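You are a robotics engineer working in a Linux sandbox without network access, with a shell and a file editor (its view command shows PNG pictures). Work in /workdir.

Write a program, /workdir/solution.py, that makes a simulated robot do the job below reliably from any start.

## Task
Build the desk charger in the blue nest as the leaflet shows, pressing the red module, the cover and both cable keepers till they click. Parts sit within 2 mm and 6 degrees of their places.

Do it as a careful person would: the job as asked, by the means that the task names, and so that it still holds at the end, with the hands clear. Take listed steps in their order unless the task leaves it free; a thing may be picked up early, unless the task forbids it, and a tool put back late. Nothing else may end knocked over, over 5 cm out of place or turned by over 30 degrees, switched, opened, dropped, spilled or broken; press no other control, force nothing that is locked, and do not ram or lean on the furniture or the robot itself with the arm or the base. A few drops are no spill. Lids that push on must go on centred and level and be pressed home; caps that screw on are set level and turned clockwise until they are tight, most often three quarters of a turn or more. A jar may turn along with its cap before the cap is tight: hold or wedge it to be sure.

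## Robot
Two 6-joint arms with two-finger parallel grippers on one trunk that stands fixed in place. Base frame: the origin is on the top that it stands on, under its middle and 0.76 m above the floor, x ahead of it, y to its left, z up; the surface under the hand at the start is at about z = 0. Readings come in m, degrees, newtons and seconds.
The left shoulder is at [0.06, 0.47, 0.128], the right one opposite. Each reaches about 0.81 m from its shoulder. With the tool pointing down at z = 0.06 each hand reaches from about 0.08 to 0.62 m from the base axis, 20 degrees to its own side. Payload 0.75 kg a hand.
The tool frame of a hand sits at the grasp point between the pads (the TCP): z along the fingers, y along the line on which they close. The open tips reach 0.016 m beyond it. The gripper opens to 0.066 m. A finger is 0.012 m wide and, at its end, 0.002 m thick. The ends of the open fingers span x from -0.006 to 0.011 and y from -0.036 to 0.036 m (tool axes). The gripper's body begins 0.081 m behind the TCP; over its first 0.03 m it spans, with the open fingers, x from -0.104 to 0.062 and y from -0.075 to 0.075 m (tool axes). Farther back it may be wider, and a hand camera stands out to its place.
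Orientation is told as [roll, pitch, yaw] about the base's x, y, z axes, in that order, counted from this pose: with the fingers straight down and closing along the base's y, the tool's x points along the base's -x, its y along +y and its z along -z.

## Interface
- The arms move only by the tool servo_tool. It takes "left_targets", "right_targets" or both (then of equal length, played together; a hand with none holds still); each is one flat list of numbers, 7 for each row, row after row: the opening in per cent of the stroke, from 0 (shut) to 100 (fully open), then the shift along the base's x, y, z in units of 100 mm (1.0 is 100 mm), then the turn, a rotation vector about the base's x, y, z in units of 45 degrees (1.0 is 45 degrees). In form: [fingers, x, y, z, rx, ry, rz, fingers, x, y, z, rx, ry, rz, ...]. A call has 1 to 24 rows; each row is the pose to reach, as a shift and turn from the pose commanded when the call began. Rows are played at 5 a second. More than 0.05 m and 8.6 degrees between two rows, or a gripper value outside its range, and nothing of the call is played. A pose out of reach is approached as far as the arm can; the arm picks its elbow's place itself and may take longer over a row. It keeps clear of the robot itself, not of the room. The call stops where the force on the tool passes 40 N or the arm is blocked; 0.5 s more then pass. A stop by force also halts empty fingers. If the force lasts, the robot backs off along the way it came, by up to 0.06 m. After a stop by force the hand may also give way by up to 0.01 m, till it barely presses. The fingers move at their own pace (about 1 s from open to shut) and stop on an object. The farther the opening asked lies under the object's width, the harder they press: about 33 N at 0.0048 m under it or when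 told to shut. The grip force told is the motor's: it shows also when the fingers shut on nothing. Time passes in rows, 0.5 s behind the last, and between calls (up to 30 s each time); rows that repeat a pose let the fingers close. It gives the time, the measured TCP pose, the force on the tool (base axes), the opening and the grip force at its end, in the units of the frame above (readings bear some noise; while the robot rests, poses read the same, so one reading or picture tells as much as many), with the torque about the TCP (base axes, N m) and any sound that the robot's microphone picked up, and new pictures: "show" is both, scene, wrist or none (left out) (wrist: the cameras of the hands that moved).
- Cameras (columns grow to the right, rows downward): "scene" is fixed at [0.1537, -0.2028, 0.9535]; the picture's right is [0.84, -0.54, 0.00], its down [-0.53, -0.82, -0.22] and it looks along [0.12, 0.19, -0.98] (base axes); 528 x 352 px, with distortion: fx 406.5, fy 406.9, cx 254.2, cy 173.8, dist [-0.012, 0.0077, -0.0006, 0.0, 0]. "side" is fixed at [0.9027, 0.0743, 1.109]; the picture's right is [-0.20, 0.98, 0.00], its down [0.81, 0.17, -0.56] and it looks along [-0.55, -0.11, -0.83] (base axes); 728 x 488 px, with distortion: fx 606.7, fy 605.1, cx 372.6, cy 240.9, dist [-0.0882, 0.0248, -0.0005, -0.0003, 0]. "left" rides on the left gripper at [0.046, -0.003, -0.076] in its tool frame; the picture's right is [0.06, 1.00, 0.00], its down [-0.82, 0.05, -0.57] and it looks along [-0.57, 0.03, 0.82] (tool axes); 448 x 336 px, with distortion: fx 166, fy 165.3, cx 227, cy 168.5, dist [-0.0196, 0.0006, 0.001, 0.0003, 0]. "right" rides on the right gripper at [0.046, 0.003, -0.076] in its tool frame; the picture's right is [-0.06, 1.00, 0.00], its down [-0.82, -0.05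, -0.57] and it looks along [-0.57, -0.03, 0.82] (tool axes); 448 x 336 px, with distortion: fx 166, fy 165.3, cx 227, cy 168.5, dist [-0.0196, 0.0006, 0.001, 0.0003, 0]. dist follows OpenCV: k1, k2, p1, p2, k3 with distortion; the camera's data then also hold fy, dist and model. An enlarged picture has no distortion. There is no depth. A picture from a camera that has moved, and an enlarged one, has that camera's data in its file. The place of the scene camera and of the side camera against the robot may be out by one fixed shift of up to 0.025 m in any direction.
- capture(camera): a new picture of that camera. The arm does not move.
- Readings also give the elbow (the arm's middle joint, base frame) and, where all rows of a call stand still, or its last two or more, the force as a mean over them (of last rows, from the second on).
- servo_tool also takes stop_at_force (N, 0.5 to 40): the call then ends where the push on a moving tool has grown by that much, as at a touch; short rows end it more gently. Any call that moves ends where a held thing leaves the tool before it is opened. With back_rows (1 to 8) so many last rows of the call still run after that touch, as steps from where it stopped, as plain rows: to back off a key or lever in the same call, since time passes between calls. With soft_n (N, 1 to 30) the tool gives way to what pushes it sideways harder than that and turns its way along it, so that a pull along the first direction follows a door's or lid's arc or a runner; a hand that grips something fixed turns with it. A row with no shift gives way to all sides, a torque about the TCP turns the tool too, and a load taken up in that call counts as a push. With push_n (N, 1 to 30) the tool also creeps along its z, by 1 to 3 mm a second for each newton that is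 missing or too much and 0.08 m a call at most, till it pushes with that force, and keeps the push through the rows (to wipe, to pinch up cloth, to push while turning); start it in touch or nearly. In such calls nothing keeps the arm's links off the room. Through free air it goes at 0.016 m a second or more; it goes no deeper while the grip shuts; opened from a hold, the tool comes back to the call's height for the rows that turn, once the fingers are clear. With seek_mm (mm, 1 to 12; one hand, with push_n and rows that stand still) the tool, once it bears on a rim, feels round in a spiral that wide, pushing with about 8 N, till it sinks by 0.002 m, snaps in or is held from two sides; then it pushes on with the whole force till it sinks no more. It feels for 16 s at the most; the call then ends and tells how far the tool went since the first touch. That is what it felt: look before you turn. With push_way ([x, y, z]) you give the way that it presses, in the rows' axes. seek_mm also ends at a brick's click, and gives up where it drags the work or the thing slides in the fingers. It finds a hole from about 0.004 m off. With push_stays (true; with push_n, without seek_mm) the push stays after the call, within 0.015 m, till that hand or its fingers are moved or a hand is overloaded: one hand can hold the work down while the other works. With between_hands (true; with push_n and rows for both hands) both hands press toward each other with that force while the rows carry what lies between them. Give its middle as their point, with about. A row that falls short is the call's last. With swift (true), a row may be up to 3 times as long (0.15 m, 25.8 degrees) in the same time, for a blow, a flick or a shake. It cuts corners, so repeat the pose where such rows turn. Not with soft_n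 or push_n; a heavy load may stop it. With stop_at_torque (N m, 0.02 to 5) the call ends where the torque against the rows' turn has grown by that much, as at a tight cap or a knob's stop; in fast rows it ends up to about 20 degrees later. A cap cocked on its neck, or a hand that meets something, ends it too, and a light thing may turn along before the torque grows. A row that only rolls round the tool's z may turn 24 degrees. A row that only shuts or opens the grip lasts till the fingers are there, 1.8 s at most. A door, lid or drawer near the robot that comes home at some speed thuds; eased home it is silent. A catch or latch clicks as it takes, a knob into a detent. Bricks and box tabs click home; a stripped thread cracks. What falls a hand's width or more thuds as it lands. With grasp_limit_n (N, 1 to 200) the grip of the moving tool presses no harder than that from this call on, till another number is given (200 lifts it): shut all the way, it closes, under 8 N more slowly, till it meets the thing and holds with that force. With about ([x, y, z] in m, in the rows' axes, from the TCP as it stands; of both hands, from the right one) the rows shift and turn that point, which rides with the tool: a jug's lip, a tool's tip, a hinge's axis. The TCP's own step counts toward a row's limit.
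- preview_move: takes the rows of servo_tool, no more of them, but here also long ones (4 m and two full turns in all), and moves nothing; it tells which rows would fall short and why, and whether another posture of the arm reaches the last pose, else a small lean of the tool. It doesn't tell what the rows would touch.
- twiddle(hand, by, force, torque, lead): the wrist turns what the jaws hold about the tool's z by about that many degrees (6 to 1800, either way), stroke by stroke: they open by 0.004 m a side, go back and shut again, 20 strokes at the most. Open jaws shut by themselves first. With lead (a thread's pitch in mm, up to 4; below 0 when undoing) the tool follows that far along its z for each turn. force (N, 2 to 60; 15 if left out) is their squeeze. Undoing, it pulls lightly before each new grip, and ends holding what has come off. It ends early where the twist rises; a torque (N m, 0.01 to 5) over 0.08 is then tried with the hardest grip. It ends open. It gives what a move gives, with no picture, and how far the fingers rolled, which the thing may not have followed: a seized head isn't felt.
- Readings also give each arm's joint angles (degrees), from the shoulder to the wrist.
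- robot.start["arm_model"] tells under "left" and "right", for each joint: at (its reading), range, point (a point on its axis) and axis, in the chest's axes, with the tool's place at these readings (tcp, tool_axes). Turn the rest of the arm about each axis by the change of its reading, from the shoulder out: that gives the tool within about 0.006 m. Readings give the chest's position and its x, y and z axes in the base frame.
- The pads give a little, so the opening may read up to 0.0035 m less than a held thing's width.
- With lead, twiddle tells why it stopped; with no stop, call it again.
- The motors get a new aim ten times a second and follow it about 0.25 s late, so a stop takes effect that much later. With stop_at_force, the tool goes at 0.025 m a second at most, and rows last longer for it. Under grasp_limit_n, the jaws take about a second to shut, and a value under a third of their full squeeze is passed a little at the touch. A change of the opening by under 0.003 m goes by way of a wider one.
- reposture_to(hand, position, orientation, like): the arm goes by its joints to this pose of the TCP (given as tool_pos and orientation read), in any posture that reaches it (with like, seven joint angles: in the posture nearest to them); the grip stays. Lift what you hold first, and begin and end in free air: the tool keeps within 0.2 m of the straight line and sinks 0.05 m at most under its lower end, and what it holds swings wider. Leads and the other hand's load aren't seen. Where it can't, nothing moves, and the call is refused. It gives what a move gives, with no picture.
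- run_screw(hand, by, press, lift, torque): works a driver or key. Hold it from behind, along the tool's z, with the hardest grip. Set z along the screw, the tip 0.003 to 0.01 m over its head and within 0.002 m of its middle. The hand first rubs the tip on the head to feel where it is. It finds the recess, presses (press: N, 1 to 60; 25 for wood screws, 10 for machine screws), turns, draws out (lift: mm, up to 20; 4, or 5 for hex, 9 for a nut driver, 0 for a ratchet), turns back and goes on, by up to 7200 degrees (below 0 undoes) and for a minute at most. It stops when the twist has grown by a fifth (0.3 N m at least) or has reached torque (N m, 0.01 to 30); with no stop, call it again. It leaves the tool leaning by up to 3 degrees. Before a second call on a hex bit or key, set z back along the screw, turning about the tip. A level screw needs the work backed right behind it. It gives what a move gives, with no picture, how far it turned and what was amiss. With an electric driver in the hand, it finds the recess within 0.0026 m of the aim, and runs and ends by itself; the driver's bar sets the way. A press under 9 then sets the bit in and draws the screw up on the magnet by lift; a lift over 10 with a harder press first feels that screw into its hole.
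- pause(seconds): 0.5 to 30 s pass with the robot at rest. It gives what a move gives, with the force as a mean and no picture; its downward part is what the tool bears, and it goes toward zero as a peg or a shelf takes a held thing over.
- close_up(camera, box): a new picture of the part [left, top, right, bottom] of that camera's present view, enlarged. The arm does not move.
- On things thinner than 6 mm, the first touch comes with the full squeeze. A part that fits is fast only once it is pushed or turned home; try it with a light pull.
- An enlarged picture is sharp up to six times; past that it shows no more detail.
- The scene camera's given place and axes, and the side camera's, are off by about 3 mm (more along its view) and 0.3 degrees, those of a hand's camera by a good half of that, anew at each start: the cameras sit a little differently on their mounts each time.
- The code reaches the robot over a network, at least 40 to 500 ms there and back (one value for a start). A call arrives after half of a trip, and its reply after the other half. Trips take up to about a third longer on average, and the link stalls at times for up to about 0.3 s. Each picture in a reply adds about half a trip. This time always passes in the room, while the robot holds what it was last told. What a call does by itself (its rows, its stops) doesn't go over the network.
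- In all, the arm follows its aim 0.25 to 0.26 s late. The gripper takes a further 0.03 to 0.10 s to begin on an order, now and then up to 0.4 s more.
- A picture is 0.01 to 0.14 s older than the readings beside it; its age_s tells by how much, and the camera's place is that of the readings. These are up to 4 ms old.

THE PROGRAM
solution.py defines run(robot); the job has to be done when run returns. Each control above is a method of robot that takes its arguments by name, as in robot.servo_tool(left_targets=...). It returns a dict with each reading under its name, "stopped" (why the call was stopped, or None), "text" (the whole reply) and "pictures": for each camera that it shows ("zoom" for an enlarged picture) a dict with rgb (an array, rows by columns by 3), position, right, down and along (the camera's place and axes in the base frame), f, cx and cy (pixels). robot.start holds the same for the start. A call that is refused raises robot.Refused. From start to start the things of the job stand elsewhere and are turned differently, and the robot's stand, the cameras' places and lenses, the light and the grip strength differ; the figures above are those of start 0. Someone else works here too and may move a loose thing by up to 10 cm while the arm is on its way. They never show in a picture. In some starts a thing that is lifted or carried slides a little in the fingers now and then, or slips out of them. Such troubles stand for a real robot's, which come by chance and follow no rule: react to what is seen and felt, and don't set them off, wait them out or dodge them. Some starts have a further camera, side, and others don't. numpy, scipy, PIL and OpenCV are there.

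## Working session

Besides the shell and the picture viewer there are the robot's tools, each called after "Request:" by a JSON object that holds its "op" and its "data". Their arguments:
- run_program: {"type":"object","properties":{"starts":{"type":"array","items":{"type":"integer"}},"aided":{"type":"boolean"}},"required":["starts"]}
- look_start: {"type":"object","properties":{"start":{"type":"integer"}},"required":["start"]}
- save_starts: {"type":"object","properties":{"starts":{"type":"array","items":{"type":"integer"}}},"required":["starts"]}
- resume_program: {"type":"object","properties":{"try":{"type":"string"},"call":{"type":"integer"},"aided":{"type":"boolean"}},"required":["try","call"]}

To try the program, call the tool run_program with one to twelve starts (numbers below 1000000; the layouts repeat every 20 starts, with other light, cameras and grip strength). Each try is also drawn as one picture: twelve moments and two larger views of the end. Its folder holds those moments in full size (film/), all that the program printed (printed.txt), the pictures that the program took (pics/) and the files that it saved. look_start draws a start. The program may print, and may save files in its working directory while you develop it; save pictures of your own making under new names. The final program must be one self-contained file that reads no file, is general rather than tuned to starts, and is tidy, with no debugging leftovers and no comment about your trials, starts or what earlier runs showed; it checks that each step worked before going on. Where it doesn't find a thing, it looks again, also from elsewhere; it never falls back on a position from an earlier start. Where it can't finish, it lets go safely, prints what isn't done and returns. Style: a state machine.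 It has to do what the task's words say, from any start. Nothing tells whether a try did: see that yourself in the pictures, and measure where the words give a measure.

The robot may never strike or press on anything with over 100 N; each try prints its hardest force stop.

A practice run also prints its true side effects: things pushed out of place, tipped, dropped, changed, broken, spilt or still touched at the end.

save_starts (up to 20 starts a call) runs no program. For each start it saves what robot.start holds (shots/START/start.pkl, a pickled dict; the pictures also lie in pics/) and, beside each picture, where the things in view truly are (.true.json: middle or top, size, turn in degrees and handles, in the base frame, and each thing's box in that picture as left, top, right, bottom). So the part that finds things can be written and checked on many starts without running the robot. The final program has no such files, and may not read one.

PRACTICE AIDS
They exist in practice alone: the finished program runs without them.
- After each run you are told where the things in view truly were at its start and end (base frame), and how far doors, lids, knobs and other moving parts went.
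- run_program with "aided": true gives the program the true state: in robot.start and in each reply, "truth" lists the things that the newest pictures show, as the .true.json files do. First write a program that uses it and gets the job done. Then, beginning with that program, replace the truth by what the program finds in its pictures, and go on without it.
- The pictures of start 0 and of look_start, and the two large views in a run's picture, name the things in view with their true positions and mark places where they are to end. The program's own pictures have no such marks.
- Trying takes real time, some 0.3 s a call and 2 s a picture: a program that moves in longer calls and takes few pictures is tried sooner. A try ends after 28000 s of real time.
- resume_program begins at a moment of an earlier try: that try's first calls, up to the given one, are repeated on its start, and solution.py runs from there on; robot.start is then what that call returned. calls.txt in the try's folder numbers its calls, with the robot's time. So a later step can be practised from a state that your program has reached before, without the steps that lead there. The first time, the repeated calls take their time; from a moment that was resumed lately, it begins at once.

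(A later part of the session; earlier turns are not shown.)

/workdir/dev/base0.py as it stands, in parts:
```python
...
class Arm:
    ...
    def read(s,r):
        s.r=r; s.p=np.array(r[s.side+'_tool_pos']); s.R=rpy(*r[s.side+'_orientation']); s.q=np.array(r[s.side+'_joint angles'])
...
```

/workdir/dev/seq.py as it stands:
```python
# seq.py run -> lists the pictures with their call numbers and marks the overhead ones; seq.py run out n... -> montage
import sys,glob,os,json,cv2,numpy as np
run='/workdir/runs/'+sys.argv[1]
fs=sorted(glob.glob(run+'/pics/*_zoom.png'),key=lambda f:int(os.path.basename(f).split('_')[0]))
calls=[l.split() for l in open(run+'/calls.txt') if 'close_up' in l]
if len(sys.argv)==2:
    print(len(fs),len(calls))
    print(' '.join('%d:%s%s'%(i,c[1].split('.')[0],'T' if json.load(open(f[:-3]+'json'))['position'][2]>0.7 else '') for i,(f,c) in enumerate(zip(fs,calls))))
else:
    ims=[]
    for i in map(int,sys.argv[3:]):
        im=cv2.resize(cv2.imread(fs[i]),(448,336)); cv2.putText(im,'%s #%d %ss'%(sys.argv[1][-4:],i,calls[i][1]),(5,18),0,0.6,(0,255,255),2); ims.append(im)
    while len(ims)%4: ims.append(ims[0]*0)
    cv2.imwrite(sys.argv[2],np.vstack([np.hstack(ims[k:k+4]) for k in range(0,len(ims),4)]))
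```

Request:
{"op": "run_program", "data": {"starts": [1076,1077,1079,1082,1083,1086,1089,1092,1093,1114], "aided": false}}

```text
start 1076: the program ran to its end; ended at 814 s after 477 calls; force stops 0; side effects: none; picture: runs/042_start1076/film.png
truly, at the start (base frame, m): assembly nest middle [0.175, -0.026, 0.011], turned -96.0 degrees; lower housing middle [0.457, 0.09, 0.02], turned -90.0 degrees; main board middle [0.288, 0.006, 0.021], turned 47.0 degrees; mains inlet middle [0.342, -0.112, 0.023], turned 54.0 degrees; blue port block middle [0.277, -0.173, 0.011], turned 3.0 degrees; orange port block middle [0.397, -0.007, 0.023], turned 93.0 degrees; cooling block middle [0.206, -0.148, 0.005], turned -71.0 degrees; light guide middle [0.215, 0.097, 0.016], turned -84.0 degrees; control module middle [0.256, 0.119, 0.003], turned 5.0 degrees; top cover middle [0.457, -0.038, 0.018], turned -90.0 degrees; cable keeper middle [0.26, -0.257, 0.008], turned -27.0 degrees; cable keeper middle [0.299, 0.144, 0.02], turned 101.0 degrees; feeder side door middle [0.445, -0.459, 0.271], turned to 0.0 degrees (shut 0.0, open 110.0); kit tray middle [0.395, -0.022, 0.006], turned -90.0 degrees; closing jig middle [0.33, 0.22, 0.021], turned -90.0 degrees; screwed charger board middle [0.475, 0.22, 0.02], turned -80.0 degrees
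truly, at the end (base frame, m): assembly nest middle [0.175, -0.026, 0.011], turned -96.0 degrees; lower housing middle [0.175, -0.027, 0.026], turned 84.0 degrees; main board middle [0.175, -0.026, 0.033], turned 84.0 degrees; mains inlet middle [0.17, -0.075, 0.033], turned 84.0 degrees; blue port block middle [0.167, 0.023, 0.033], turned 84.0 degrees; orange port block middle [0.193, 0.02, 0.033], turned 84.0 degrees; cooling block middle [0.175, -0.028, 0.033], turned -97.0 degrees; light guide middle [0.174, 0.001, 0.036], turned 95.0 degrees; control module middle [0.177, -0.014, 0.035], turned -97.0 degrees; top cover middle [0.175, -0.027, 0.042], turned 84.0 degrees; cable keeper middle [0.174, -0.035, 0.057], turned 84.0 degrees; cable keeper middle [0.172, -0.059, 0.057], turned 84.0 degrees; usb test plug middle [0.203, 0.525, 0.004], turned -90.0 degrees; electric screwdriver middle [0.268, -0.47, 0.02], turned -33.0 degrees; charger middle [0.278, 0.433, 0.01], turned -105.0 degrees
truly, parts that move: feeder side door turns from 0 (shut) to 110 (open) degrees: 0 at the start, 0 to 0 on the way, 0 at the end; direction switch slides from 0 (shut) to 12 (open) mm: 0 at the start, 0 to 0 on the way, 0 at the end
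The charger is built.

start 1077: the program ran to its end; ended at 1106 s after 527 calls; force stops 0; side effects: none; picture: runs/042_start1077/film.png
truly, at the start (base frame, m): assembly nest middle [0.17, -0.055, 0.011], turned -96.0 degrees; lower housing middle [0.457, 0.04, 0.02], turned -90.0 degrees; main board middle [0.47, -0.22, 0.023], turned 169.0 degrees; mains inlet middle [0.283, -0.262, 0.011], turned 14.0 degrees; blue port block middle [0.332, 0.095, 0.023], turned -100.0 degrees; orange port block middle [0.216, -0.194, 0.011], turned -109.0 degrees; cooling block middle [0.264, -0.14, 0.005], turned 79.0 degrees; light guide middle [0.392, 0.12, 0.016], turned -27.0 degrees; control module middle [0.26, 0.024, 0.003], turned 50.0 degrees; top cover middle [0.457, -0.088, 0.018], turned -90.0 degrees; cable keeper middle [0.261, -0.206, 0.008], turned 54.0 degrees; cable keeper middle [0.377, -0.077, 0.02], turned 51.0 degrees; feeder side door middle [0.445, -0.509, 0.271], turned to 0.0 degrees (shut 0.0, open 110.0); kit tray middle [0.395, -0.072, 0.006], turned -90.0 degrees; closing jig middle [0.33, 0.17, 0.021], turned -90.0 degrees; screwed charger board middle [0.475, 0.17, 0.02], turned -80.0 degrees
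truly, at the end (base frame, m): assembly nest middle [0.17, -0.055, 0.011], turned -96.0 degrees; lower housing middle [0.17, -0.055, 0.026], turned 84.0 degrees; main board middle [0.17, -0.055, 0.033], turned 84.0 degrees; mains inlet middle [0.165, -0.104, 0.033], turned 84.0 degrees; blue port block middle [0.162, -0.006, 0.033], turned 84.0 degrees; orange port block middle [0.188, -0.008, 0.033], turned 85.0 degrees; cooling block middle [0.17, -0.056, 0.033], turned -97.0 degrees; light guide middle [0.169, -0.028, 0.036], turned 1.0 degrees; control module middle [0.171, -0.042, 0.035], turned -96.0 degrees; top cover middle [0.17, -0.055, 0.042], turned 85.0 degrees; cable keeper middle [0.169, -0.063, 0.057], turned -96.0 degrees; cable keeper middle [0.167, -0.087, 0.057], turned 84.0 degrees; usb test plug middle [0.203, 0.475, 0.004], turned -90.0 degrees; fitted charger board middle [0.267, 0.386, 0.01], turned -105.0 degrees; tester power button middle [0.244, 0.525, 0.027], slid to -0.0 (shut 0.0, open 0.003); charger middle [0.278, 0.383, 0.01], turned -105.0 degrees
truly, parts that move: feeder side door turns from 0 (shut) to 110 (open) degrees: 0 at the start, 0 to 0 on the way, 0 at the end; tester power button slides from 0 (shut) to 3 (open) mm: -0 at the start, -0 to -0 on the way, -0 at the end
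The charger is built.

start 1079: the program ran to its end; ended at 1148 s after 639 calls; force stops 0; side effects: none; picture: runs/042_start1079/film.png
truly, at the start (base frame, m): assembly nest middle [0.202, 0.098, 0.011], turned -111.0 degrees; lower housing middle [0.457, 0.09, 0.02], turned -90.0 degrees; main board middle [0.455, -0.15, 0.022], turned -90.0 degrees; mains inlet middle [0.4, 0.134, 0.023], turned 158.0 degrees; blue port block middle [0.241, -0.1, 0.011], turned -3.0 degrees; orange port block middle [0.366, -0.005, 0.023], turned -149.0 degrees; cooling block middle [0.182, -0.075, 0.005], turned -165.0 degrees; light guide middle [0.513, -0.055, 0.016], turned 82.0 degrees; control module middle [0.233, -0.162, 0.003], turned -17.0 degrees; top cover middle [0.457, -0.038, 0.018], turned -90.0 degrees; cable keeper middle [0.326, -0.13, 0.02], turned -15.0 degrees; cable keeper middle [0.517, 0.041, 0.008], turned 77.0 degrees; closing jig middle [0.33, 0.22, 0.021], turned -90.0 degrees; kit tray middle [0.395, -0.022, 0.006], turned -90.0 degrees; screwed charger board middle [0.475, 0.22, 0.02], turned -80.0 degrees; fitted charger board middle [0.291, 0.334, 0.01], turned -50.0 degrees
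truly, at the end (base frame, m): assembly nest middle [0.202, 0.097, 0.011], turned -111.0 degrees; lower housing middle [0.203, 0.097, 0.026], turned -111.0 degrees; main board middle [0.203, 0.096, 0.033], turned -111.0 degrees; mains inlet middle [0.22, 0.142, 0.033], turned -111.0 degrees; blue port block middle [0.197, 0.047, 0.033], turned -111.0 degrees; orange port block middle [0.173, 0.056, 0.033], turned -111.0 degrees; cooling block middle [0.203, 0.097, 0.033], turned 69.0 degrees; light guide middle [0.197, 0.07, 0.036], turned -153.0 degrees; control module middle [0.198, 0.084, 0.035], turned 69.0 degrees; top cover middle [0.203, 0.097, 0.042], turned -111.0 degrees; cable keeper middle [0.214, 0.127, 0.057], turned -111.0 degrees; cable keeper middle [0.206, 0.104, 0.057], turned -111.0 degrees; usb test plug middle [0.203, 0.525, 0.004], turned -90.0 degrees; fitted charger board middle [0.267, 0.436, 0.01], turned -105.0 degrees; charger middle [0.278, 0.433, 0.01], turned -105.0 degrees; electric screwdriver middle [0.268, -0.47, 0.02], turned -33.0 degrees
truly, parts that move: feeder side door turns from 0 (shut) to 110 (open) degrees: 0 at the start, 0 to 0 on the way, 0 at the end
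main board: something is in the way of the fingers
main board: something is in the way of the fingers
first cable keeper: something is in the way of the fingers
first cable keeper: something is in the way of the fingers
The charger is built.

start 1082: the program ran to its end; ended at 863 s after 478 calls; force stops 0; side effects: none; picture: runs/042_start1082/film.png
truly, at the start (base frame, m): assembly nest middle [0.19, -0.014, 0.011], turned -95.0 degrees; lower housing middle [0.42, 0.107, 0.022], turned -104.0 degrees; main board middle [0.426, -0.16, 0.023], turned -38.0 degrees; mains inlet middle [0.247, 0.112, 0.011], turned -165.0 degrees; blue port block middle [0.316, 0.051, 0.023], turned -9.0 degrees; orange port block middle [0.334, -0.099, 0.023], turned -91.0 degrees; cooling block middle [0.297, -0.211, 0.005], turned -98.0 degrees; light guide middle [0.209, 0.125, 0.016], turned -65.0 degrees; control module middle [0.325, 0.098, 0.018], turned -90.0 degrees; top cover middle [0.457, -0.038, 0.018], turned -90.0 degrees; cable keeper middle [0.494, 0.103, 0.02], turned 88.0 degrees; cable keeper middle [0.395, -0.014, 0.02], turned 84.0 degrees; torn foam tray middle [0.446, -0.294, 0.01], turned -105.0 degrees; feeder side door middle [0.445, -0.459, 0.271], turned to 0.0 degrees (shut 0.0, open 110.0); kit tray middle [0.395, -0.022, 0.006], turned -90.0 degrees; closing jig middle [0.33, 0.22, 0.021], turned -90.0 degrees
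truly, at the end (base frame, m): assembly nest middle [0.19, -0.014, 0.011], turned -95.0 degrees; lower housing middle [0.19, -0.014, 0.026], turned 85.0 degrees; main board middle [0.19, -0.014, 0.033], turned 85.0 degrees; mains inlet middle [0.186, -0.063, 0.033], turned 85.0 degrees; blue port block middle [0.181, 0.035, 0.033], turned 85.0 degrees; orange port block middle [0.207, 0.033, 0.033], turned 85.0 degrees; cooling block middle [0.19, -0.015, 0.033], turned -95.0 degrees; light guide middle [0.189, 0.013, 0.036], turned -65.0 degrees; control module middle [0.191, -0.001, 0.035], turned -95.0 degrees; top cover middle [0.19, -0.014, 0.042], turned 86.0 degrees; cable keeper middle [0.19, -0.022, 0.057], turned 85.0 degrees; cable keeper middle [0.188, -0.046, 0.057], turned 86.0 degrees; usb test plug middle [0.203, 0.525, 0.004], turned -90.0 degrees; electric screwdriver middle [0.268, -0.47, 0.02], turned -33.0 degrees; fitted charger board middle [0.267, 0.436, 0.01], turned -105.0 degrees; charger middle [0.278, 0.433, 0.01], turned -105.0 degrees
truly, parts that move: feeder side door turns from 0 (shut) to 110 (open) degrees: 0 at the start, 0 to 0 on the way, 0 at the end; direction switch slides from 0 (shut) to 12 (open) mm: 0 at the start, 0 to 0 on the way, 0 at the end
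The charger is built.

start 1083: the program ran to its end; ended at 1104 s after 558 calls; force stops 0; side effects: none; picture: runs/042_start1083/film.png
truly, at the start (base frame, m): assembly nest middle [0.17, -0.093, 0.011], turned 160.0 degrees; lower housing middle [0.457, -0.01, 0.02], turned -90.0 degrees; main board middle [0.455, -0.25, 0.022], turned -90.0 degrees; mains inlet middle [0.437, 0.086, 0.011], turned -178.0 degrees; blue port block middle [0.384, -0.232, 0.023], turned 130.0 degrees; orange port block middle [0.371, -0.272, 0.023], turned 117.0 degrees; cooling block middle [0.521, 0.049, 0.005], turned -2.0 degrees; light guide middle [0.22, -0.257, 0.016], turned -73.0 degrees; control module middle [0.325, -0.002, 0.018], turned -90.0 degrees; top cover middle [0.457, -0.138, 0.018], turned -90.0 degrees; cable keeper middle [0.512, -0.251, 0.007], turned 164.0 degrees; cable keeper middle [0.262, -0.271, 0.008], turned -48.0 degrees; closing jig middle [0.33, 0.12, 0.021], turned -90.0 degrees; screwed charger board middle [0.475, 0.12, 0.02], turned -80.0 degrees; fitted charger board middle [0.291, 0.234, 0.01], turned -50.0 degrees; charger middle [0.3, 0.242, 0.01], turned -50.0 degrees
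truly, at the end (base frame, m): assembly nest middle [0.17, -0.093, 0.011], turned 160.0 degrees; lower housing middle [0.17, -0.094, 0.026], turned 160.0 degrees; main board middle [0.171, -0.094, 0.033], turned 160.0 degrees; mains inlet middle [0.216, -0.11, 0.033], turned 160.0 degrees; blue port block middle [0.12, -0.089, 0.033], turned 160.0 degrees; orange port block middle [0.129, -0.065, 0.033], turned 161.0 degrees; cooling block middle [0.172, -0.094, 0.033], turned 160.0 degrees; light guide middle [0.144, -0.089, 0.036], turned 165.0 degrees; control module middle [0.159, -0.09, 0.035], turned -20.0 degrees; top cover middle [0.17, -0.094, 0.042], turned 161.0 degrees; cable keeper middle [0.201, -0.104, 0.057], turned -19.0 degrees; cable keeper middle [0.178, -0.096, 0.057], turned -19.0 degrees; usb test plug middle [0.203, 0.425, 0.004], turned -90.0 degrees; tester power button middle [0.244, 0.475, 0.027], slid to -0.0 (shut 0.0, open 0.003); test button middle [0.244, 0.522, 0.027], slid to -0.0 (shut 0.0, open 0.003); fitted charger board middle [0.267, 0.336, 0.01], turned -105.0 degrees
truly, parts that move: tester power button slides from 0 (shut) to 3 (open) mm: -0 at the start, -0 to -0 on the way, -0 at the end; test button slides from 0 (shut) to 3 (open) mm: -0 at the start, -0 to -0 on the way, -0 at the end
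cooling block: it is no longer where it was seen
The charger is built.

start 1086: the program ran to its end; ended at 746 s after 438 calls; force stops 0; side effects: none; picture: runs/042_start1086/film.png
truly, at the start (base frame, m): assembly nest middle [0.188, 0.125, 0.011], turned 29.0 degrees; lower housing middle [0.442, 0.213, 0.022], turned 48.0 degrees; main board middle [0.427, -0.034, 0.023], turned -3.0 degrees; mains inlet middle [0.332, 0.147, 0.023], turned 129.0 degrees; blue port block middle [0.296, 0.016, 0.023], turned -15.0 degrees; orange port block middle [0.52, 0.098, 0.011], turned 177.0 degrees; cooling block middle [0.265, -0.06, 0.005], turned -172.0 degrees; light guide middle [0.528, 0.187, 0.016], turned -79.0 degrees; control module middle [0.27, 0.237, 0.003], turned 180.0 degrees; top cover middle [0.457, 0.062, 0.018], turned -90.0 degrees; cable keeper middle [0.52, -0.006, 0.008], turned -153.0 degrees; cable keeper middle [0.397, 0.068, 0.02], turned 58.0 degrees; closing jig middle [0.33, 0.32, 0.021], turned -90.0 degrees; kit tray middle [0.395, 0.078, 0.006], turned -90.0 degrees; screwed charger board middle [0.475, 0.32, 0.02], turned -80.0 degrees; fitted charger board middle [0.291, 0.434, 0.01], turned -50.0 degrees
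truly, at the end (base frame, m): assembly nest middle [0.188, 0.125, 0.011], turned 29.0 degrees; lower housing middle [0.188, 0.125, 0.026], turned 29.0 degrees; main board middle [0.188, 0.125, 0.033], turned 29.0 degrees; mains inlet middle [0.145, 0.101, 0.033], turned 29.0 degrees; blue port block middle [0.224, 0.16, 0.033], turned 30.0 degrees; orange port block middle [0.237, 0.137, 0.033], turned 29.0 degrees; cooling block middle [0.187, 0.124, 0.033], turned -151.0 degrees; light guide middle [0.209, 0.141, 0.036], turned 40.0 degrees; control module middle [0.199, 0.131, 0.035], turned -151.0 degrees; top cover middle [0.188, 0.125, 0.042], turned 29.0 degrees; cable keeper middle [0.181, 0.121, 0.057], turned 29.0 degrees; cable keeper middle [0.16, 0.11, 0.057], turned 29.0 degrees; electric screwdriver middle [0.268, -0.37, 0.02], turned -33.0 degrees; fitted charger board middle [0.291, 0.434, 0.01], turned -50.0 degrees; usb test plug middle [0.203, 0.625, 0.004], turned -90.0 degrees; fitted charger board middle [0.267, 0.536, 0.01], turned -105.0 degrees
truly, parts that move: feeder side door turns from 0 (shut) to 110 (open) degrees: 0 at the start, 0 to 0 on the way, 0 at the end; direction switch slides from 0 (shut) to 12 (open) mm: 0 at the start, 0 to 0 on the way, 0 at the end
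The charger is built.

start 1089: the program ran to its end; ended at 884 s after 490 calls; force stops 0; side effects: none; picture: runs/042_start1089/film.png
truly, at the start (base frame, m): assembly nest middle [0.182, 0.048, 0.011], turned -84.0 degrees; lower housing middle [0.457, 0.19, 0.02], turned -90.0 degrees; main board middle [0.455, -0.05, 0.022], turned -90.0 degrees; mains inlet middle [0.515, -0.073, 0.011], turned -63.0 degrees; blue port block middle [0.34, 0.096, 0.023], turned -159.0 degrees; orange port block middle [0.376, 0.138, 0.023], turned -13.0 degrees; cooling block middle [0.379, -0.042, 0.021], turned -90.0 degrees; light guide middle [0.194, 0.237, 0.016], turned -78.0 degrees; control module middle [0.409, 0.303, 0.003], turned -143.0 degrees; top cover middle [0.457, 0.062, 0.018], turned -90.0 degrees; cable keeper middle [0.237, 0.316, 0.008], turned 63.0 degrees; cable keeper middle [0.343, -0.077, 0.02], turned -147.0 degrees; kit tray middle [0.395, 0.078, 0.006], turned -90.0 degrees; closing jig middle [0.33, 0.32, 0.021], turned -90.0 degrees; torn foam tray middle [0.446, -0.194, 0.01], turned -105.0 degrees; screwed charger board middle [0.475, 0.32, 0.02], turned -80.0 degrees
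truly, at the end (base frame, m): assembly nest middle [0.182, 0.048, 0.011], turned -84.0 degrees; lower housing middle [0.182, 0.048, 0.026], turned -84.0 degrees; main board middle [0.182, 0.048, 0.033], turned -84.0 degrees; mains inlet middle [0.177, 0.097, 0.033], turned -84.0 degrees; blue port block middle [0.2, 0.001, 0.033], turned -84.0 degrees; orange port block middle [0.174, -0.002, 0.033], turned -84.0 degrees; cooling block middle [0.182, 0.049, 0.033], turned 96.0 degrees; light guide middle [0.188, 0.021, 0.036], turned 113.0 degrees; control module middle [0.183, 0.035, 0.035], turned 96.0 degrees; top cover middle [0.182, 0.048, 0.042], turned -84.0 degrees; cable keeper middle [0.181, 0.056, 0.057], turned 96.0 degrees; cable keeper middle [0.178, 0.08, 0.057], turned -84.0 degrees; electric screwdriver middle [0.268, -0.37, 0.02], turned -33.0 degrees
truly, parts that move: feeder side door turns from 0 (shut) to 110 (open) degrees: 0 at the start, 0 to 0 on the way, 0 at the end
top cover: it has slipped out of the fingers
The charger is built.

start 1092: the program ran to its end; ended at 1033 s after 531 calls; force stops 0; side effects: none; picture: runs/042_start1092/film.png
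truly, at the start (base frame, m): assembly nest middle [0.21, -0.009, 0.011], turned -96.0 degrees; lower housing middle [0.457, 0.09, 0.02], turned -90.0 degrees; main board middle [0.455, -0.15, 0.022], turned -90.0 degrees; mains inlet middle [0.371, 0.136, 0.023], turned 75.0 degrees; blue port block middle [0.512, -0.133, 0.011], turned -45.0 degrees; orange port block middle [0.24, 0.147, 0.011], turned -109.0 degrees; cooling block middle [0.213, -0.224, 0.005], turned -162.0 degrees; light guide middle [0.185, 0.116, 0.016], turned -114.0 degrees; control module middle [0.2, -0.15, 0.003], turned 127.0 degrees; top cover middle [0.457, -0.038, 0.018], turned -90.0 degrees; cable keeper middle [0.364, -0.069, 0.02], turned 180.0 degrees; cable keeper middle [0.279, -0.12, 0.007], turned -21.0 degrees; closing jig middle [0.33, 0.22, 0.021], turned -90.0 degrees; kit tray middle [0.395, -0.022, 0.006], turned -90.0 degrees; screwed charger board middle [0.475, 0.22, 0.02], turned -80.0 degrees; torn foam tray middle [0.446, -0.294, 0.01], turned -105.0 degrees
truly, at the end (base frame, m): assembly nest middle [0.21, -0.009, 0.011], turned -96.0 degrees; lower housing middle [0.21, -0.008, 0.026], turned 84.0 degrees; main board middle [0.21, -0.009, 0.033], turned 84.0 degrees; mains inlet middle [0.205, -0.057, 0.033], turned 84.0 degrees; orange port block middle [0.229, 0.038, 0.033], turned 84.0 degrees; cooling block middle [0.21, -0.01, 0.033], turned -96.0 degrees; light guide middle [0.209, 0.019, 0.036], turned 59.0 degrees; control module middle [0.212, 0.004, 0.035], turned -97.0 degrees; top cover middle [0.21, -0.008, 0.042], turned 84.0 degrees; cable keeper middle [0.207, -0.04, 0.057], turned 84.0 degrees; cable keeper middle [0.21, -0.016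, 0.057], turned -96.0 degrees; usb test plug middle [0.203, 0.525, 0.004], turned -90.0 degrees; fitted charger board middle [0.267, 0.436, 0.01], turned -105.0 degrees; electric screwdriver middle [0.268, -0.47, 0.02], turned -33.0 degrees; charger middle [0.278, 0.433, 0.01], turned -105.0 degrees; fitted charger board middle [0.291, 0.334, 0.01], turned -50.0 degrees
truly, parts that move: feeder side door turns from 0 (shut) to 110 (open) degrees: 0 at the start, 0 to 0 on the way, 0 at the end
The charger is built.

start 1093: the program ran to its end; ended at 887 s after 471 calls; force stops 0; side effects: none; picture: runs/042_start1093/film.png
truly, at the start (base frame, m): assembly nest middle [0.23, 0.089, 0.011], turned -92.0 degrees; lower housing middle [0.457, 0.19, 0.02], turned -90.0 degrees; main board middle [0.455, -0.05, 0.022], turned -90.0 degrees; mains inlet middle [0.334, 0.084, 0.023], turned -92.0 degrees; blue port block middle [0.223, -0.059, 0.011], turned -101.0 degrees; orange port block middle [0.384, -0.014, 0.023], turned 99.0 degrees; cooling block middle [0.267, -0.07, 0.005], turned 163.0 degrees; light guide middle [0.327, -0.042, 0.024], turned 39.0 degrees; control module middle [0.269, 0.221, 0.003], turned -40.0 degrees; top cover middle [0.457, 0.062, 0.018], turned -90.0 degrees; cable keeper middle [0.319, 0.136, 0.02], turned -59.0 degrees; cable keeper middle [0.316, -0.111, 0.011], turned 151.0 degrees; closing jig middle [0.33, 0.32, 0.021], turned -90.0 degrees; screwed charger board middle [0.475, 0.32, 0.02], turned -80.0 degrees; torn foam tray middle [0.446, -0.194, 0.01], turned -105.0 degrees; kit tray middle [0.395, 0.078, 0.006], turned -90.0 degrees
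truly, at the end (base frame, m): assembly nest middle [0.23, 0.089, 0.011], turned -92.0 degrees; lower housing middle [0.23, 0.09, 0.026], turned 88.0 degrees; main board middle [0.23, 0.09, 0.033], turned 88.0 degrees; mains inlet middle [0.229, 0.041, 0.033], turned 89.0 degrees; blue port block middle [0.218, 0.139, 0.033], turned 89.0 degrees; orange port block middle [0.244, 0.138, 0.033], turned 89.0 degrees; cooling block middle [0.23, 0.089, 0.033], turned -92.0 degrees; light guide middle [0.227, 0.117, 0.036], turned -107.0 degrees; control module middle [0.231, 0.103, 0.035], turned -92.0 degrees; top cover middle [0.23, 0.09, 0.042], turned 89.0 degrees; cable keeper middle [0.23, 0.058, 0.057], turned -91.0 degrees; cable keeper middle [0.23, 0.082, 0.057], turned -91.0 degrees; electric screwdriver middle [0.268, -0.37, 0.02], turned -33.0 degrees; fitted charger board middle [0.291, 0.434, 0.01], turned -50.0 degrees; fitted charger board middle [0.267, 0.536, 0.01], turned -105.0 degrees; usb test plug middle [0.203, 0.625, 0.004], turned -90.0 degrees
truly, parts that move: feeder side door turns from 0 (shut) to 110 (open) degrees: 0 at the start, 0 to 0 on the way, 0 at the end
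The charger is built.

start 1114: the program ran to its end; ended at 1148 s after 580 calls; force stops 0; side effects: none; picture: runs/042_start1114/film.png
truly, at the start (base frame, m): assembly nest middle [0.175, -0.053, 0.011], turned -106.0 degrees; lower housing middle [0.457, 0.14, 0.02], turned -90.0 degrees; main board middle [0.503, -0.095, 0.02], turned 91.0 degrees; mains inlet middle [0.223, 0.091, 0.011], turned 179.0 degrees; blue port block middle [0.322, 0.129, 0.023], turned 176.0 degrees; orange port block middle [0.283, 0.145, 0.011], turned -93.0 degrees; cooling block middle [0.507, 0.091, 0.009], turned -180.0 degrees; light guide middle [0.519, -0.029, 0.016], turned 147.0 degrees; control module middle [0.349, 0.214, 0.003], turned 160.0 degrees; top cover middle [0.457, 0.012, 0.018], turned -90.0 degrees; cable keeper middle [0.348, -0.158, 0.011], turned 180.0 degrees; cable keeper middle [0.364, 0.139, 0.02], turned -105.0 degrees; closing jig middle [0.33, 0.27, 0.021], turned -90.0 degrees; kit tray middle [0.395, 0.028, 0.006], turned -90.0 degrees; torn foam tray middle [0.446, -0.244, 0.01], turned -105.0 degrees; screwed charger board middle [0.475, 0.27, 0.02], turned -80.0 degrees
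truly, at the end (base frame, m): assembly nest middle [0.175, -0.053, 0.011], turned -106.0 degrees; lower housing middle [0.175, -0.053, 0.026], turned 74.0 degrees; main board middle [0.175, -0.053, 0.033], turned 74.0 degrees; mains inlet middle [0.162, -0.1, 0.033], turned 74.0 degrees; blue port block middle [0.176, -0.003, 0.033], turned 74.0 degrees; orange port block middle [0.201, -0.01, 0.033], turned 74.0 degrees; cooling block middle [0.174, -0.054, 0.033], turned -106.0 degrees; light guide middle [0.178, -0.026, 0.036], turned 74.0 degrees; control module middle [0.178, -0.041, 0.035], turned 74.0 degrees; top cover middle [0.175, -0.053, 0.042], turned 75.0 degrees; cable keeper middle [0.173, -0.061, 0.057], turned -106.0 degrees; cable keeper middle [0.166, -0.084, 0.057], turned 74.0 degrees; electric screwdriver middle [0.268, -0.42, 0.02], turned -33.0 degrees; usb test plug middle [0.203, 0.575, 0.004], turned -90.0 degrees; fitted charger board middle [0.267, 0.486, 0.01], turned -105.0 degrees; fitted charger board middle [0.291, 0.384, 0.01], turned -50.0 degrees
truly, parts that move: feeder side door turns from 0 (shut) to 110 (open) degrees: 0 at the start, 0 to 0 on the way, 0 at the end
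The charger is built.
```

```bash
cd /workdir && cmp solution.py bak/final_042.py && echo same && cat dev/end041.py | tail -30 && python dev/seq.py 042_start1092
```

```text
same
import numpy as np
# nest, housing, board, inlet, blue, orange, cooler, guide, module, cover, keeper, keeper : x y z turn (from the run's reply)
D={
1070:"188 -68 11 -63;189 -67 26 -63;189 -67 33 -63;166 -24 33 -63;223 -105 33 -63;199 -117 33 -63;188 -65 33 117;205 -89 36 -65;195 -78 35 117;189 -67 42 -62;174 -39 57 118;185 -60 57 -62",
1071:"195 67 11 174;195 67 26 -6;195 67 33 -6;146 72 33 -6;245 75 33 -6;242 49 33 -6;195 67 33 174;222 68 36 -4;208 65 35 174;195 67 42 -6;187 68 57 173;163 70 57 -6",
1072:"210 -9 11 -96;210 -8 26 84;210 -9 33 83;205 -57 33 84;203 42 33 84;229 39 33 84;210 -10 33 -97;209 18 36 -124;212 4 35 -97;210 -8 42 84;210 -16 57 -96;207 -40 57 84",
1073:"230 89 11 -92;230 89 26 89;229 89 33 88;228 40 33 88;218 138 33 88;244 137 33 88;229 89 33 -92;226 117 36 -92;230 102 35 -91;230 89 42 88;228 57 57 -92;229 81 57 -92",
1074:"175 -53 11 -106;175 -53 26 74;175 -53 33 74;161 -99 33 74;176 -2 33 74;201 -9 33 74;174 -53 33 -106;179 -26 36 -74;178 -40 35 73;175 -53 42 74;173 -60 57 -106;166 -83 57 74",
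1075:"187 -94 11 -118;187 -93 26 62;187 -94 33 63;164 -136 33 62;198 -44 33 62;221 -56 33 62;186 -95 33 -117;195 -68 36 46;193 -82 35 -118;187 -93 42 62;172 -121 57 -118;183 -100 57 -118",
1078:"180 58 11 -158;180 57 26 22;180 57 33 22;135 39 33 22;220 88 33 22;230 63 33 22;179 56 33 -158;203 71 36 19;192 62 35 -158;180 57 42 22;150 45 57 22;172 54 57 -158",
1080:"190 -74 11 -76;190 -75 26 -76;190 -75 33 -75;178 -27 33 -76;215 -119 33 -76;189 -125 33 -76;190 -73 33 105;201 -100 36 -108;194 -87 35 105;190 -75 42 -76;183 -44 57 -77;188 -67 57 104",
1081:"226 -28 11 -85;226 -28 26 -86;226 -28 33 -86;223 20 33 -86;243 -76 33 -86;217 -78 33 -86;227 -27 33 95;232 -55 36 -177;227 -41 35 94;226 -28 42 -86;224 4 57 94;226 -20 57 94",
1085:"188 -107 11 -112;188 -106 26 67;188 -106 33 67;169 -151 33 68;194 -56 33 68;218 -66 33 68;187 -107 33 -114;195 -80 36 -72;193 -94 35 -113;188 -106 42 68;176 -136 57 68;185 -114 57 -112",
1087:"179 -134 11 105;179 -134 26 -75;179 -134 33 -75;166 -86 33 -75;204 -177 33 -75;179 -184 33 -75;178 -133 33 -75;190 -159 36 -42;182 -146 35 -75;179 -134 42 -75;177 -126 57 -75;170 -103 57 105",
1094:"175 -53 11 -106;175 -54 26 74;175 -54 33 74;162 -101 33 74;176 -3 33 74;201 -10 33 74;nan nan nan nan;179 -26 36 74;179 -41 35 73;175 -54 42 75;173 -61 57 -105;167 -85 57 74"}
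names='housing board inlet blue orange cooler guide module cover keeper keeper'.split()
want=[(0,0,26,180),(0,0,33,360),(-48.6,0,33,360),(48.6,13.1,33,360),(48.6,-13.1,33,360),(-1,0,33,180),(27,4,36,0),(13,0,35,180),(0,0,42,360),(-8,0,57,180),(-32,0,57,180)]
for s,t in D.items():
    P=np.array([[float(v) for v in r.split()] for r in t.split(';')]); n,h=P[0],P[1]
    a=np.radians(h[3]); R=np.array([[np.cos(a),np.sin(a)],[-np.sin(a),np.cos(a)]])
    L=[np.r_[R@(p[:2]-(n if i==0 else h)[:2]),p[2],p[3]-(n if i==0 else h)[3]] for i,p in enumerate(P[1:])]
    if L[-1][0]>L[-2][0]: L[-1],L[-2]=L[-2],L[-1]
    e=[np.linalg.norm(l[:3]-w[:3]) for l,w in zip(L,want)]
    d=[abs((l[3]+w[3]/2)%w[3]-w[3]/2) if w[3] else 0 for l,w in zip(L,want)]
    print(s,'worst %.1f mm (%s), %.0f deg'%(np.nanmax(e),names[int(np.nanargmax(e))],np.nanmax(d)))
144 144
0:14T 1:14T 2:15T 3:15T 4:15T 5:16T 6:16T 7:16T 8:17T 9:25 10:25 11:28 12:32 13:39 14:43 15:68 16:72 17:79 18:90 19:98 20:101 21:104 22:109 23:117 24:126 25:130 26:143 27:144 28:146 29:150 30:158 31:161 32:163 33:170 34:174 35:186 36:193 37:196 38:205 39:214 40:219 41:229 42:234 43:243 44:254 45:261 46:264 47:272 48:281 49:285 50:298 51:302 52:310 53:320 54:325 55:338 56:342 57:362 58:374 59:381 60:384 61:402 62:412 63:416 64:428 65:432 66:442 67:452 68:465 69:492 70:496 71:502 72:512 73:520 74:523 75:543 76:547 77:550 78:555 79:560 80:570 81:574 82:576 83:595 84:605 85:610 86:613 87:618 88:623 89:633 90:641 91:644 92:654 93:664 94:668 95:683 96:687 97:697 98:707 99:710 100:723 101:727 102:738 103:748 104:752 105:755 106:770 107:785 108:794 109:798 110:801 111:804 112:811 113:814 114:824 115:832 116:834 117:837 118:842 119:866 120:870 121:872 122:875 123:878 124:889 125:902 126:908 127:922 128:926 129:930 130:943 131:947 132:950 133:968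 134:972 135:974 136:978 137:982 138:993 139:998 140:1000 141:1019 142:1023 143:1025
```

```bash
cd /workdir && ls -d */042_* 2>/dev/null; for d in $(ls -d */042_start1092 */042_start1079 2>/dev/null); do echo == $d; cat $d/printed.txt; done
```

```text
runs/042_start1076
runs/042_start1077
runs/042_start1079
runs/042_start1082
runs/042_start1083
runs/042_start1086
runs/042_start1089
runs/042_start1092
runs/042_start1093
runs/042_start1114
== runs/042_start1079
main board: something is in the way of the fingers
main board: something is in the way of the fingers
first cable keeper: something is in the way of the fingers
first cable keeper: something is in the way of the fingers
The charger is built.
== runs/042_start1092
The charger is built.
```

```bash
cd /workdir && python - <<'E'
src=open('dev/end041.py').read()
tail=src[src.index("names='housing"):]
head='''import numpy as np
D={
1076:"175 -26 11 -96;175 -27 26 84;175 -26 33 84;170 -75 33 84;167 23 33 84;193 20 33 84;175 -28 33 -97;174 1 36 95;177 -14 35 -97;175 -27 42 84;174 -35 57 84;172 -59 57 84",
1077:"170 -55 11 -96;170 -55 26 84;170 -55 33 84;165 -104 33 84;162 -6 33 84;188 -8 33 85;170 -56 33 -97;169 -28 36 1;171 -42 35 -96;170 -55 42 85;169 -63 57 -96;167 -87 57 84",
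1079:"202 97 11 -111;203 97 26 -111;203 96 33 -111;220 142 33 -111;197 47 33 -111;173 56 33 -111;203 97 33 69;197 70 36 -153;198 84 35 69;203 97 42 -111;214 127 57 -111;206 104 57 -111",
1082:"190 -14 11 -95;190 -14 26 85;190 -14 33 85;186 -63 33 85;181 35 33 85;207 33 33 85;190 -15 33 -95;189 13 36 -65;191 -1 35 -95;190 -14 42 86;190 -22 57 85;188 -46 57 86",
1083:"170 -93 11 160;170 -94 26 160;171 -94 33 160;216 -110 33 160;120 -89 33 160;129 -65 33 161;172 -94 33 160;144 -89 36 165;159 -90 35 -20;170 -94 42 161;201 -104 57 -19;178 -96 57 -19",
1086:"188 125 11 29;188 125 26 29;188 125 33 29;145 101 33 29;224 160 33 30;237 137 33 29;187 124 33 -151;209 141 36 40;199 131 35 -151;188 125 42 29;181 121 57 29;160 110 57 29",
1089:"182 48 11 -84;182 48 26 -84;182 48 33 -84;177 97 33 -84;200 1 33 -84;174 -2 33 -84;182 49 33 96;188 21 36 113;183 35 35 96;182 48 42 -84;181 56 57 96;178 80 57 -84",
1092:"210 -9 11 -96;210 -8 26 84;210 -9 33 84;205 -57 33 84;nan nan nan nan;229 38 33 84;210 -10 33 -96;209 19 36 59;212 4 35 -97;210 -8 42 84;207 -40 57 84;210 -16 57 -96",
1093:"230 89 11 -92;230 90 26 88;230 90 33 88;229 41 33 89;218 139 33 89;244 138 33 89;230 89 33 -92;227 117 36 -107;231 103 35 -92;230 90 42 89;230 58 57 -91;230 82 57 -91",
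1114:"175 -53 11 -106;175 -53 26 74;175 -53 33 74;162 -100 33 74;176 -3 33 74;201 -10 33 74;174 -54 33 -106;178 -26 36 74;178 -41 35 74;175 -53 42 75;173 -61 57 -106;166 -84 57 74"}
'''
open('dev/end042.py','w').write(head+tail)
E
python dev/end042.py; python dev/seq.py 042_start1092 dev/out.png 57 61 69 75 83 94 100 106; ls runs/042_start1092 | head -20
```

```text
1076 worst 1.0 mm (housing), 1 deg
1077 worst 0.7 mm (blue), 1 deg
1079 worst 1.0 mm (housing), 0 deg
1082 worst 0.8 mm (keeper), 1 deg
1083 worst 1.3 mm (keeper), 1 deg
1086 worst 0.9 mm (guide), 1 deg
1089 worst 1.0 mm (guide), 0 deg
1092 worst 1.3 mm (orange), 1 deg
1093 worst 1.1 mm (keeper), 1 deg
1114 worst 0.8 mm (module), 1 deg
calls.txt
film
film.png
pics
printed.txt
solution.py
```

View /workdir/dev/out.png

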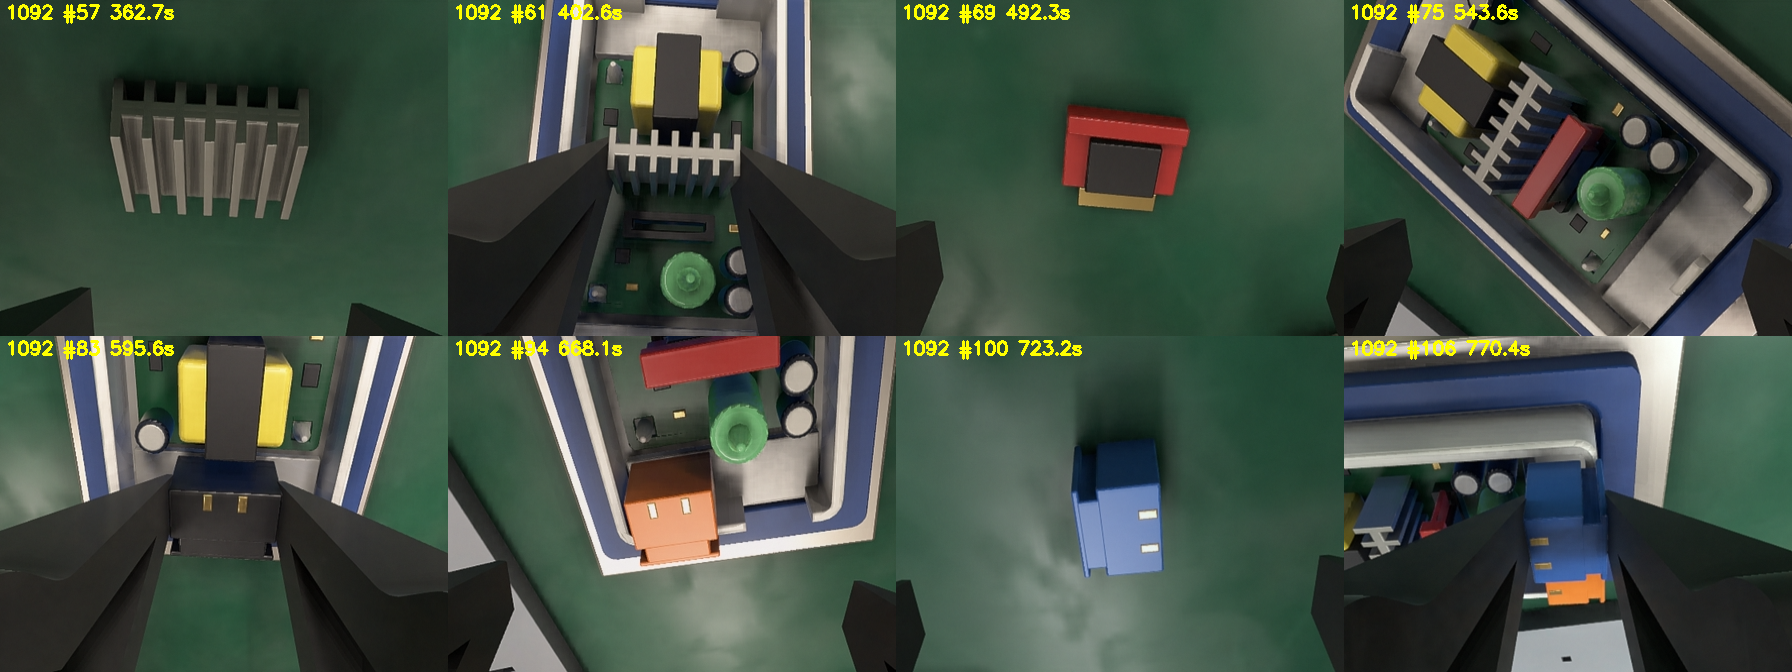

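```bash
cd /workdir && python dev/seq.py 042_start1092 dev/out.png 107 108 109 110 111 119 120 121
```

```text
(no output)
```

View /workdir/dev/out.png

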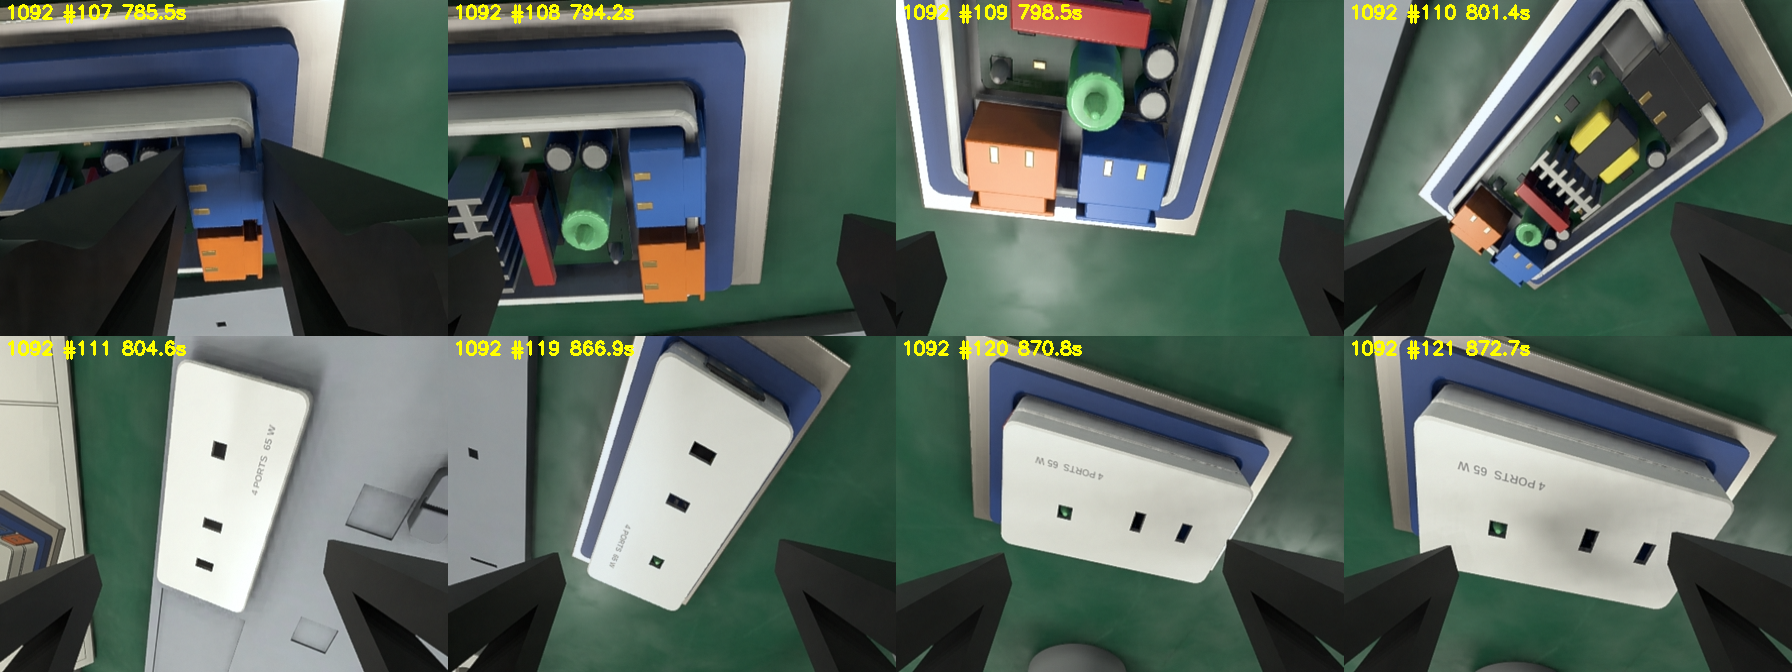

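```bash
cd /workdir && for d in runs/042_*; do echo "== $d $(cmp -s $d/solution.py solution.py && echo same-file)"; cat $d/printed.txt; done; python -m py_compile solution.py && wc -l solution.py; grep -nE "open\(|imwrite|imread|pickle|truth|np\.load|np\.save|TODO|debug" solution.py | head
```

```text
== runs/042_start1076 same-file
The charger is built.
== runs/042_start1077 same-file
The charger is built.
== runs/042_start1079 same-file
main board: something is in the way of the fingers
main board: something is in the way of the fingers
first cable keeper: something is in the way of the fingers
first cable keeper: something is in the way of the fingers
The charger is built.
== runs/042_start1082 same-file
The charger is built.
== runs/042_start1083 same-file
cooling block: it is no longer where it was seen
The charger is built.
== runs/042_start1086 same-file
The charger is built.
== runs/042_start1089 same-file
top cover: it has slipped out of the fingers
The charger is built.
== runs/042_start1092 same-file
The charger is built.
== runs/042_start1093 same-file
The charger is built.
== runs/042_start1114 same-file
The charger is built.
2767 solution.py
```

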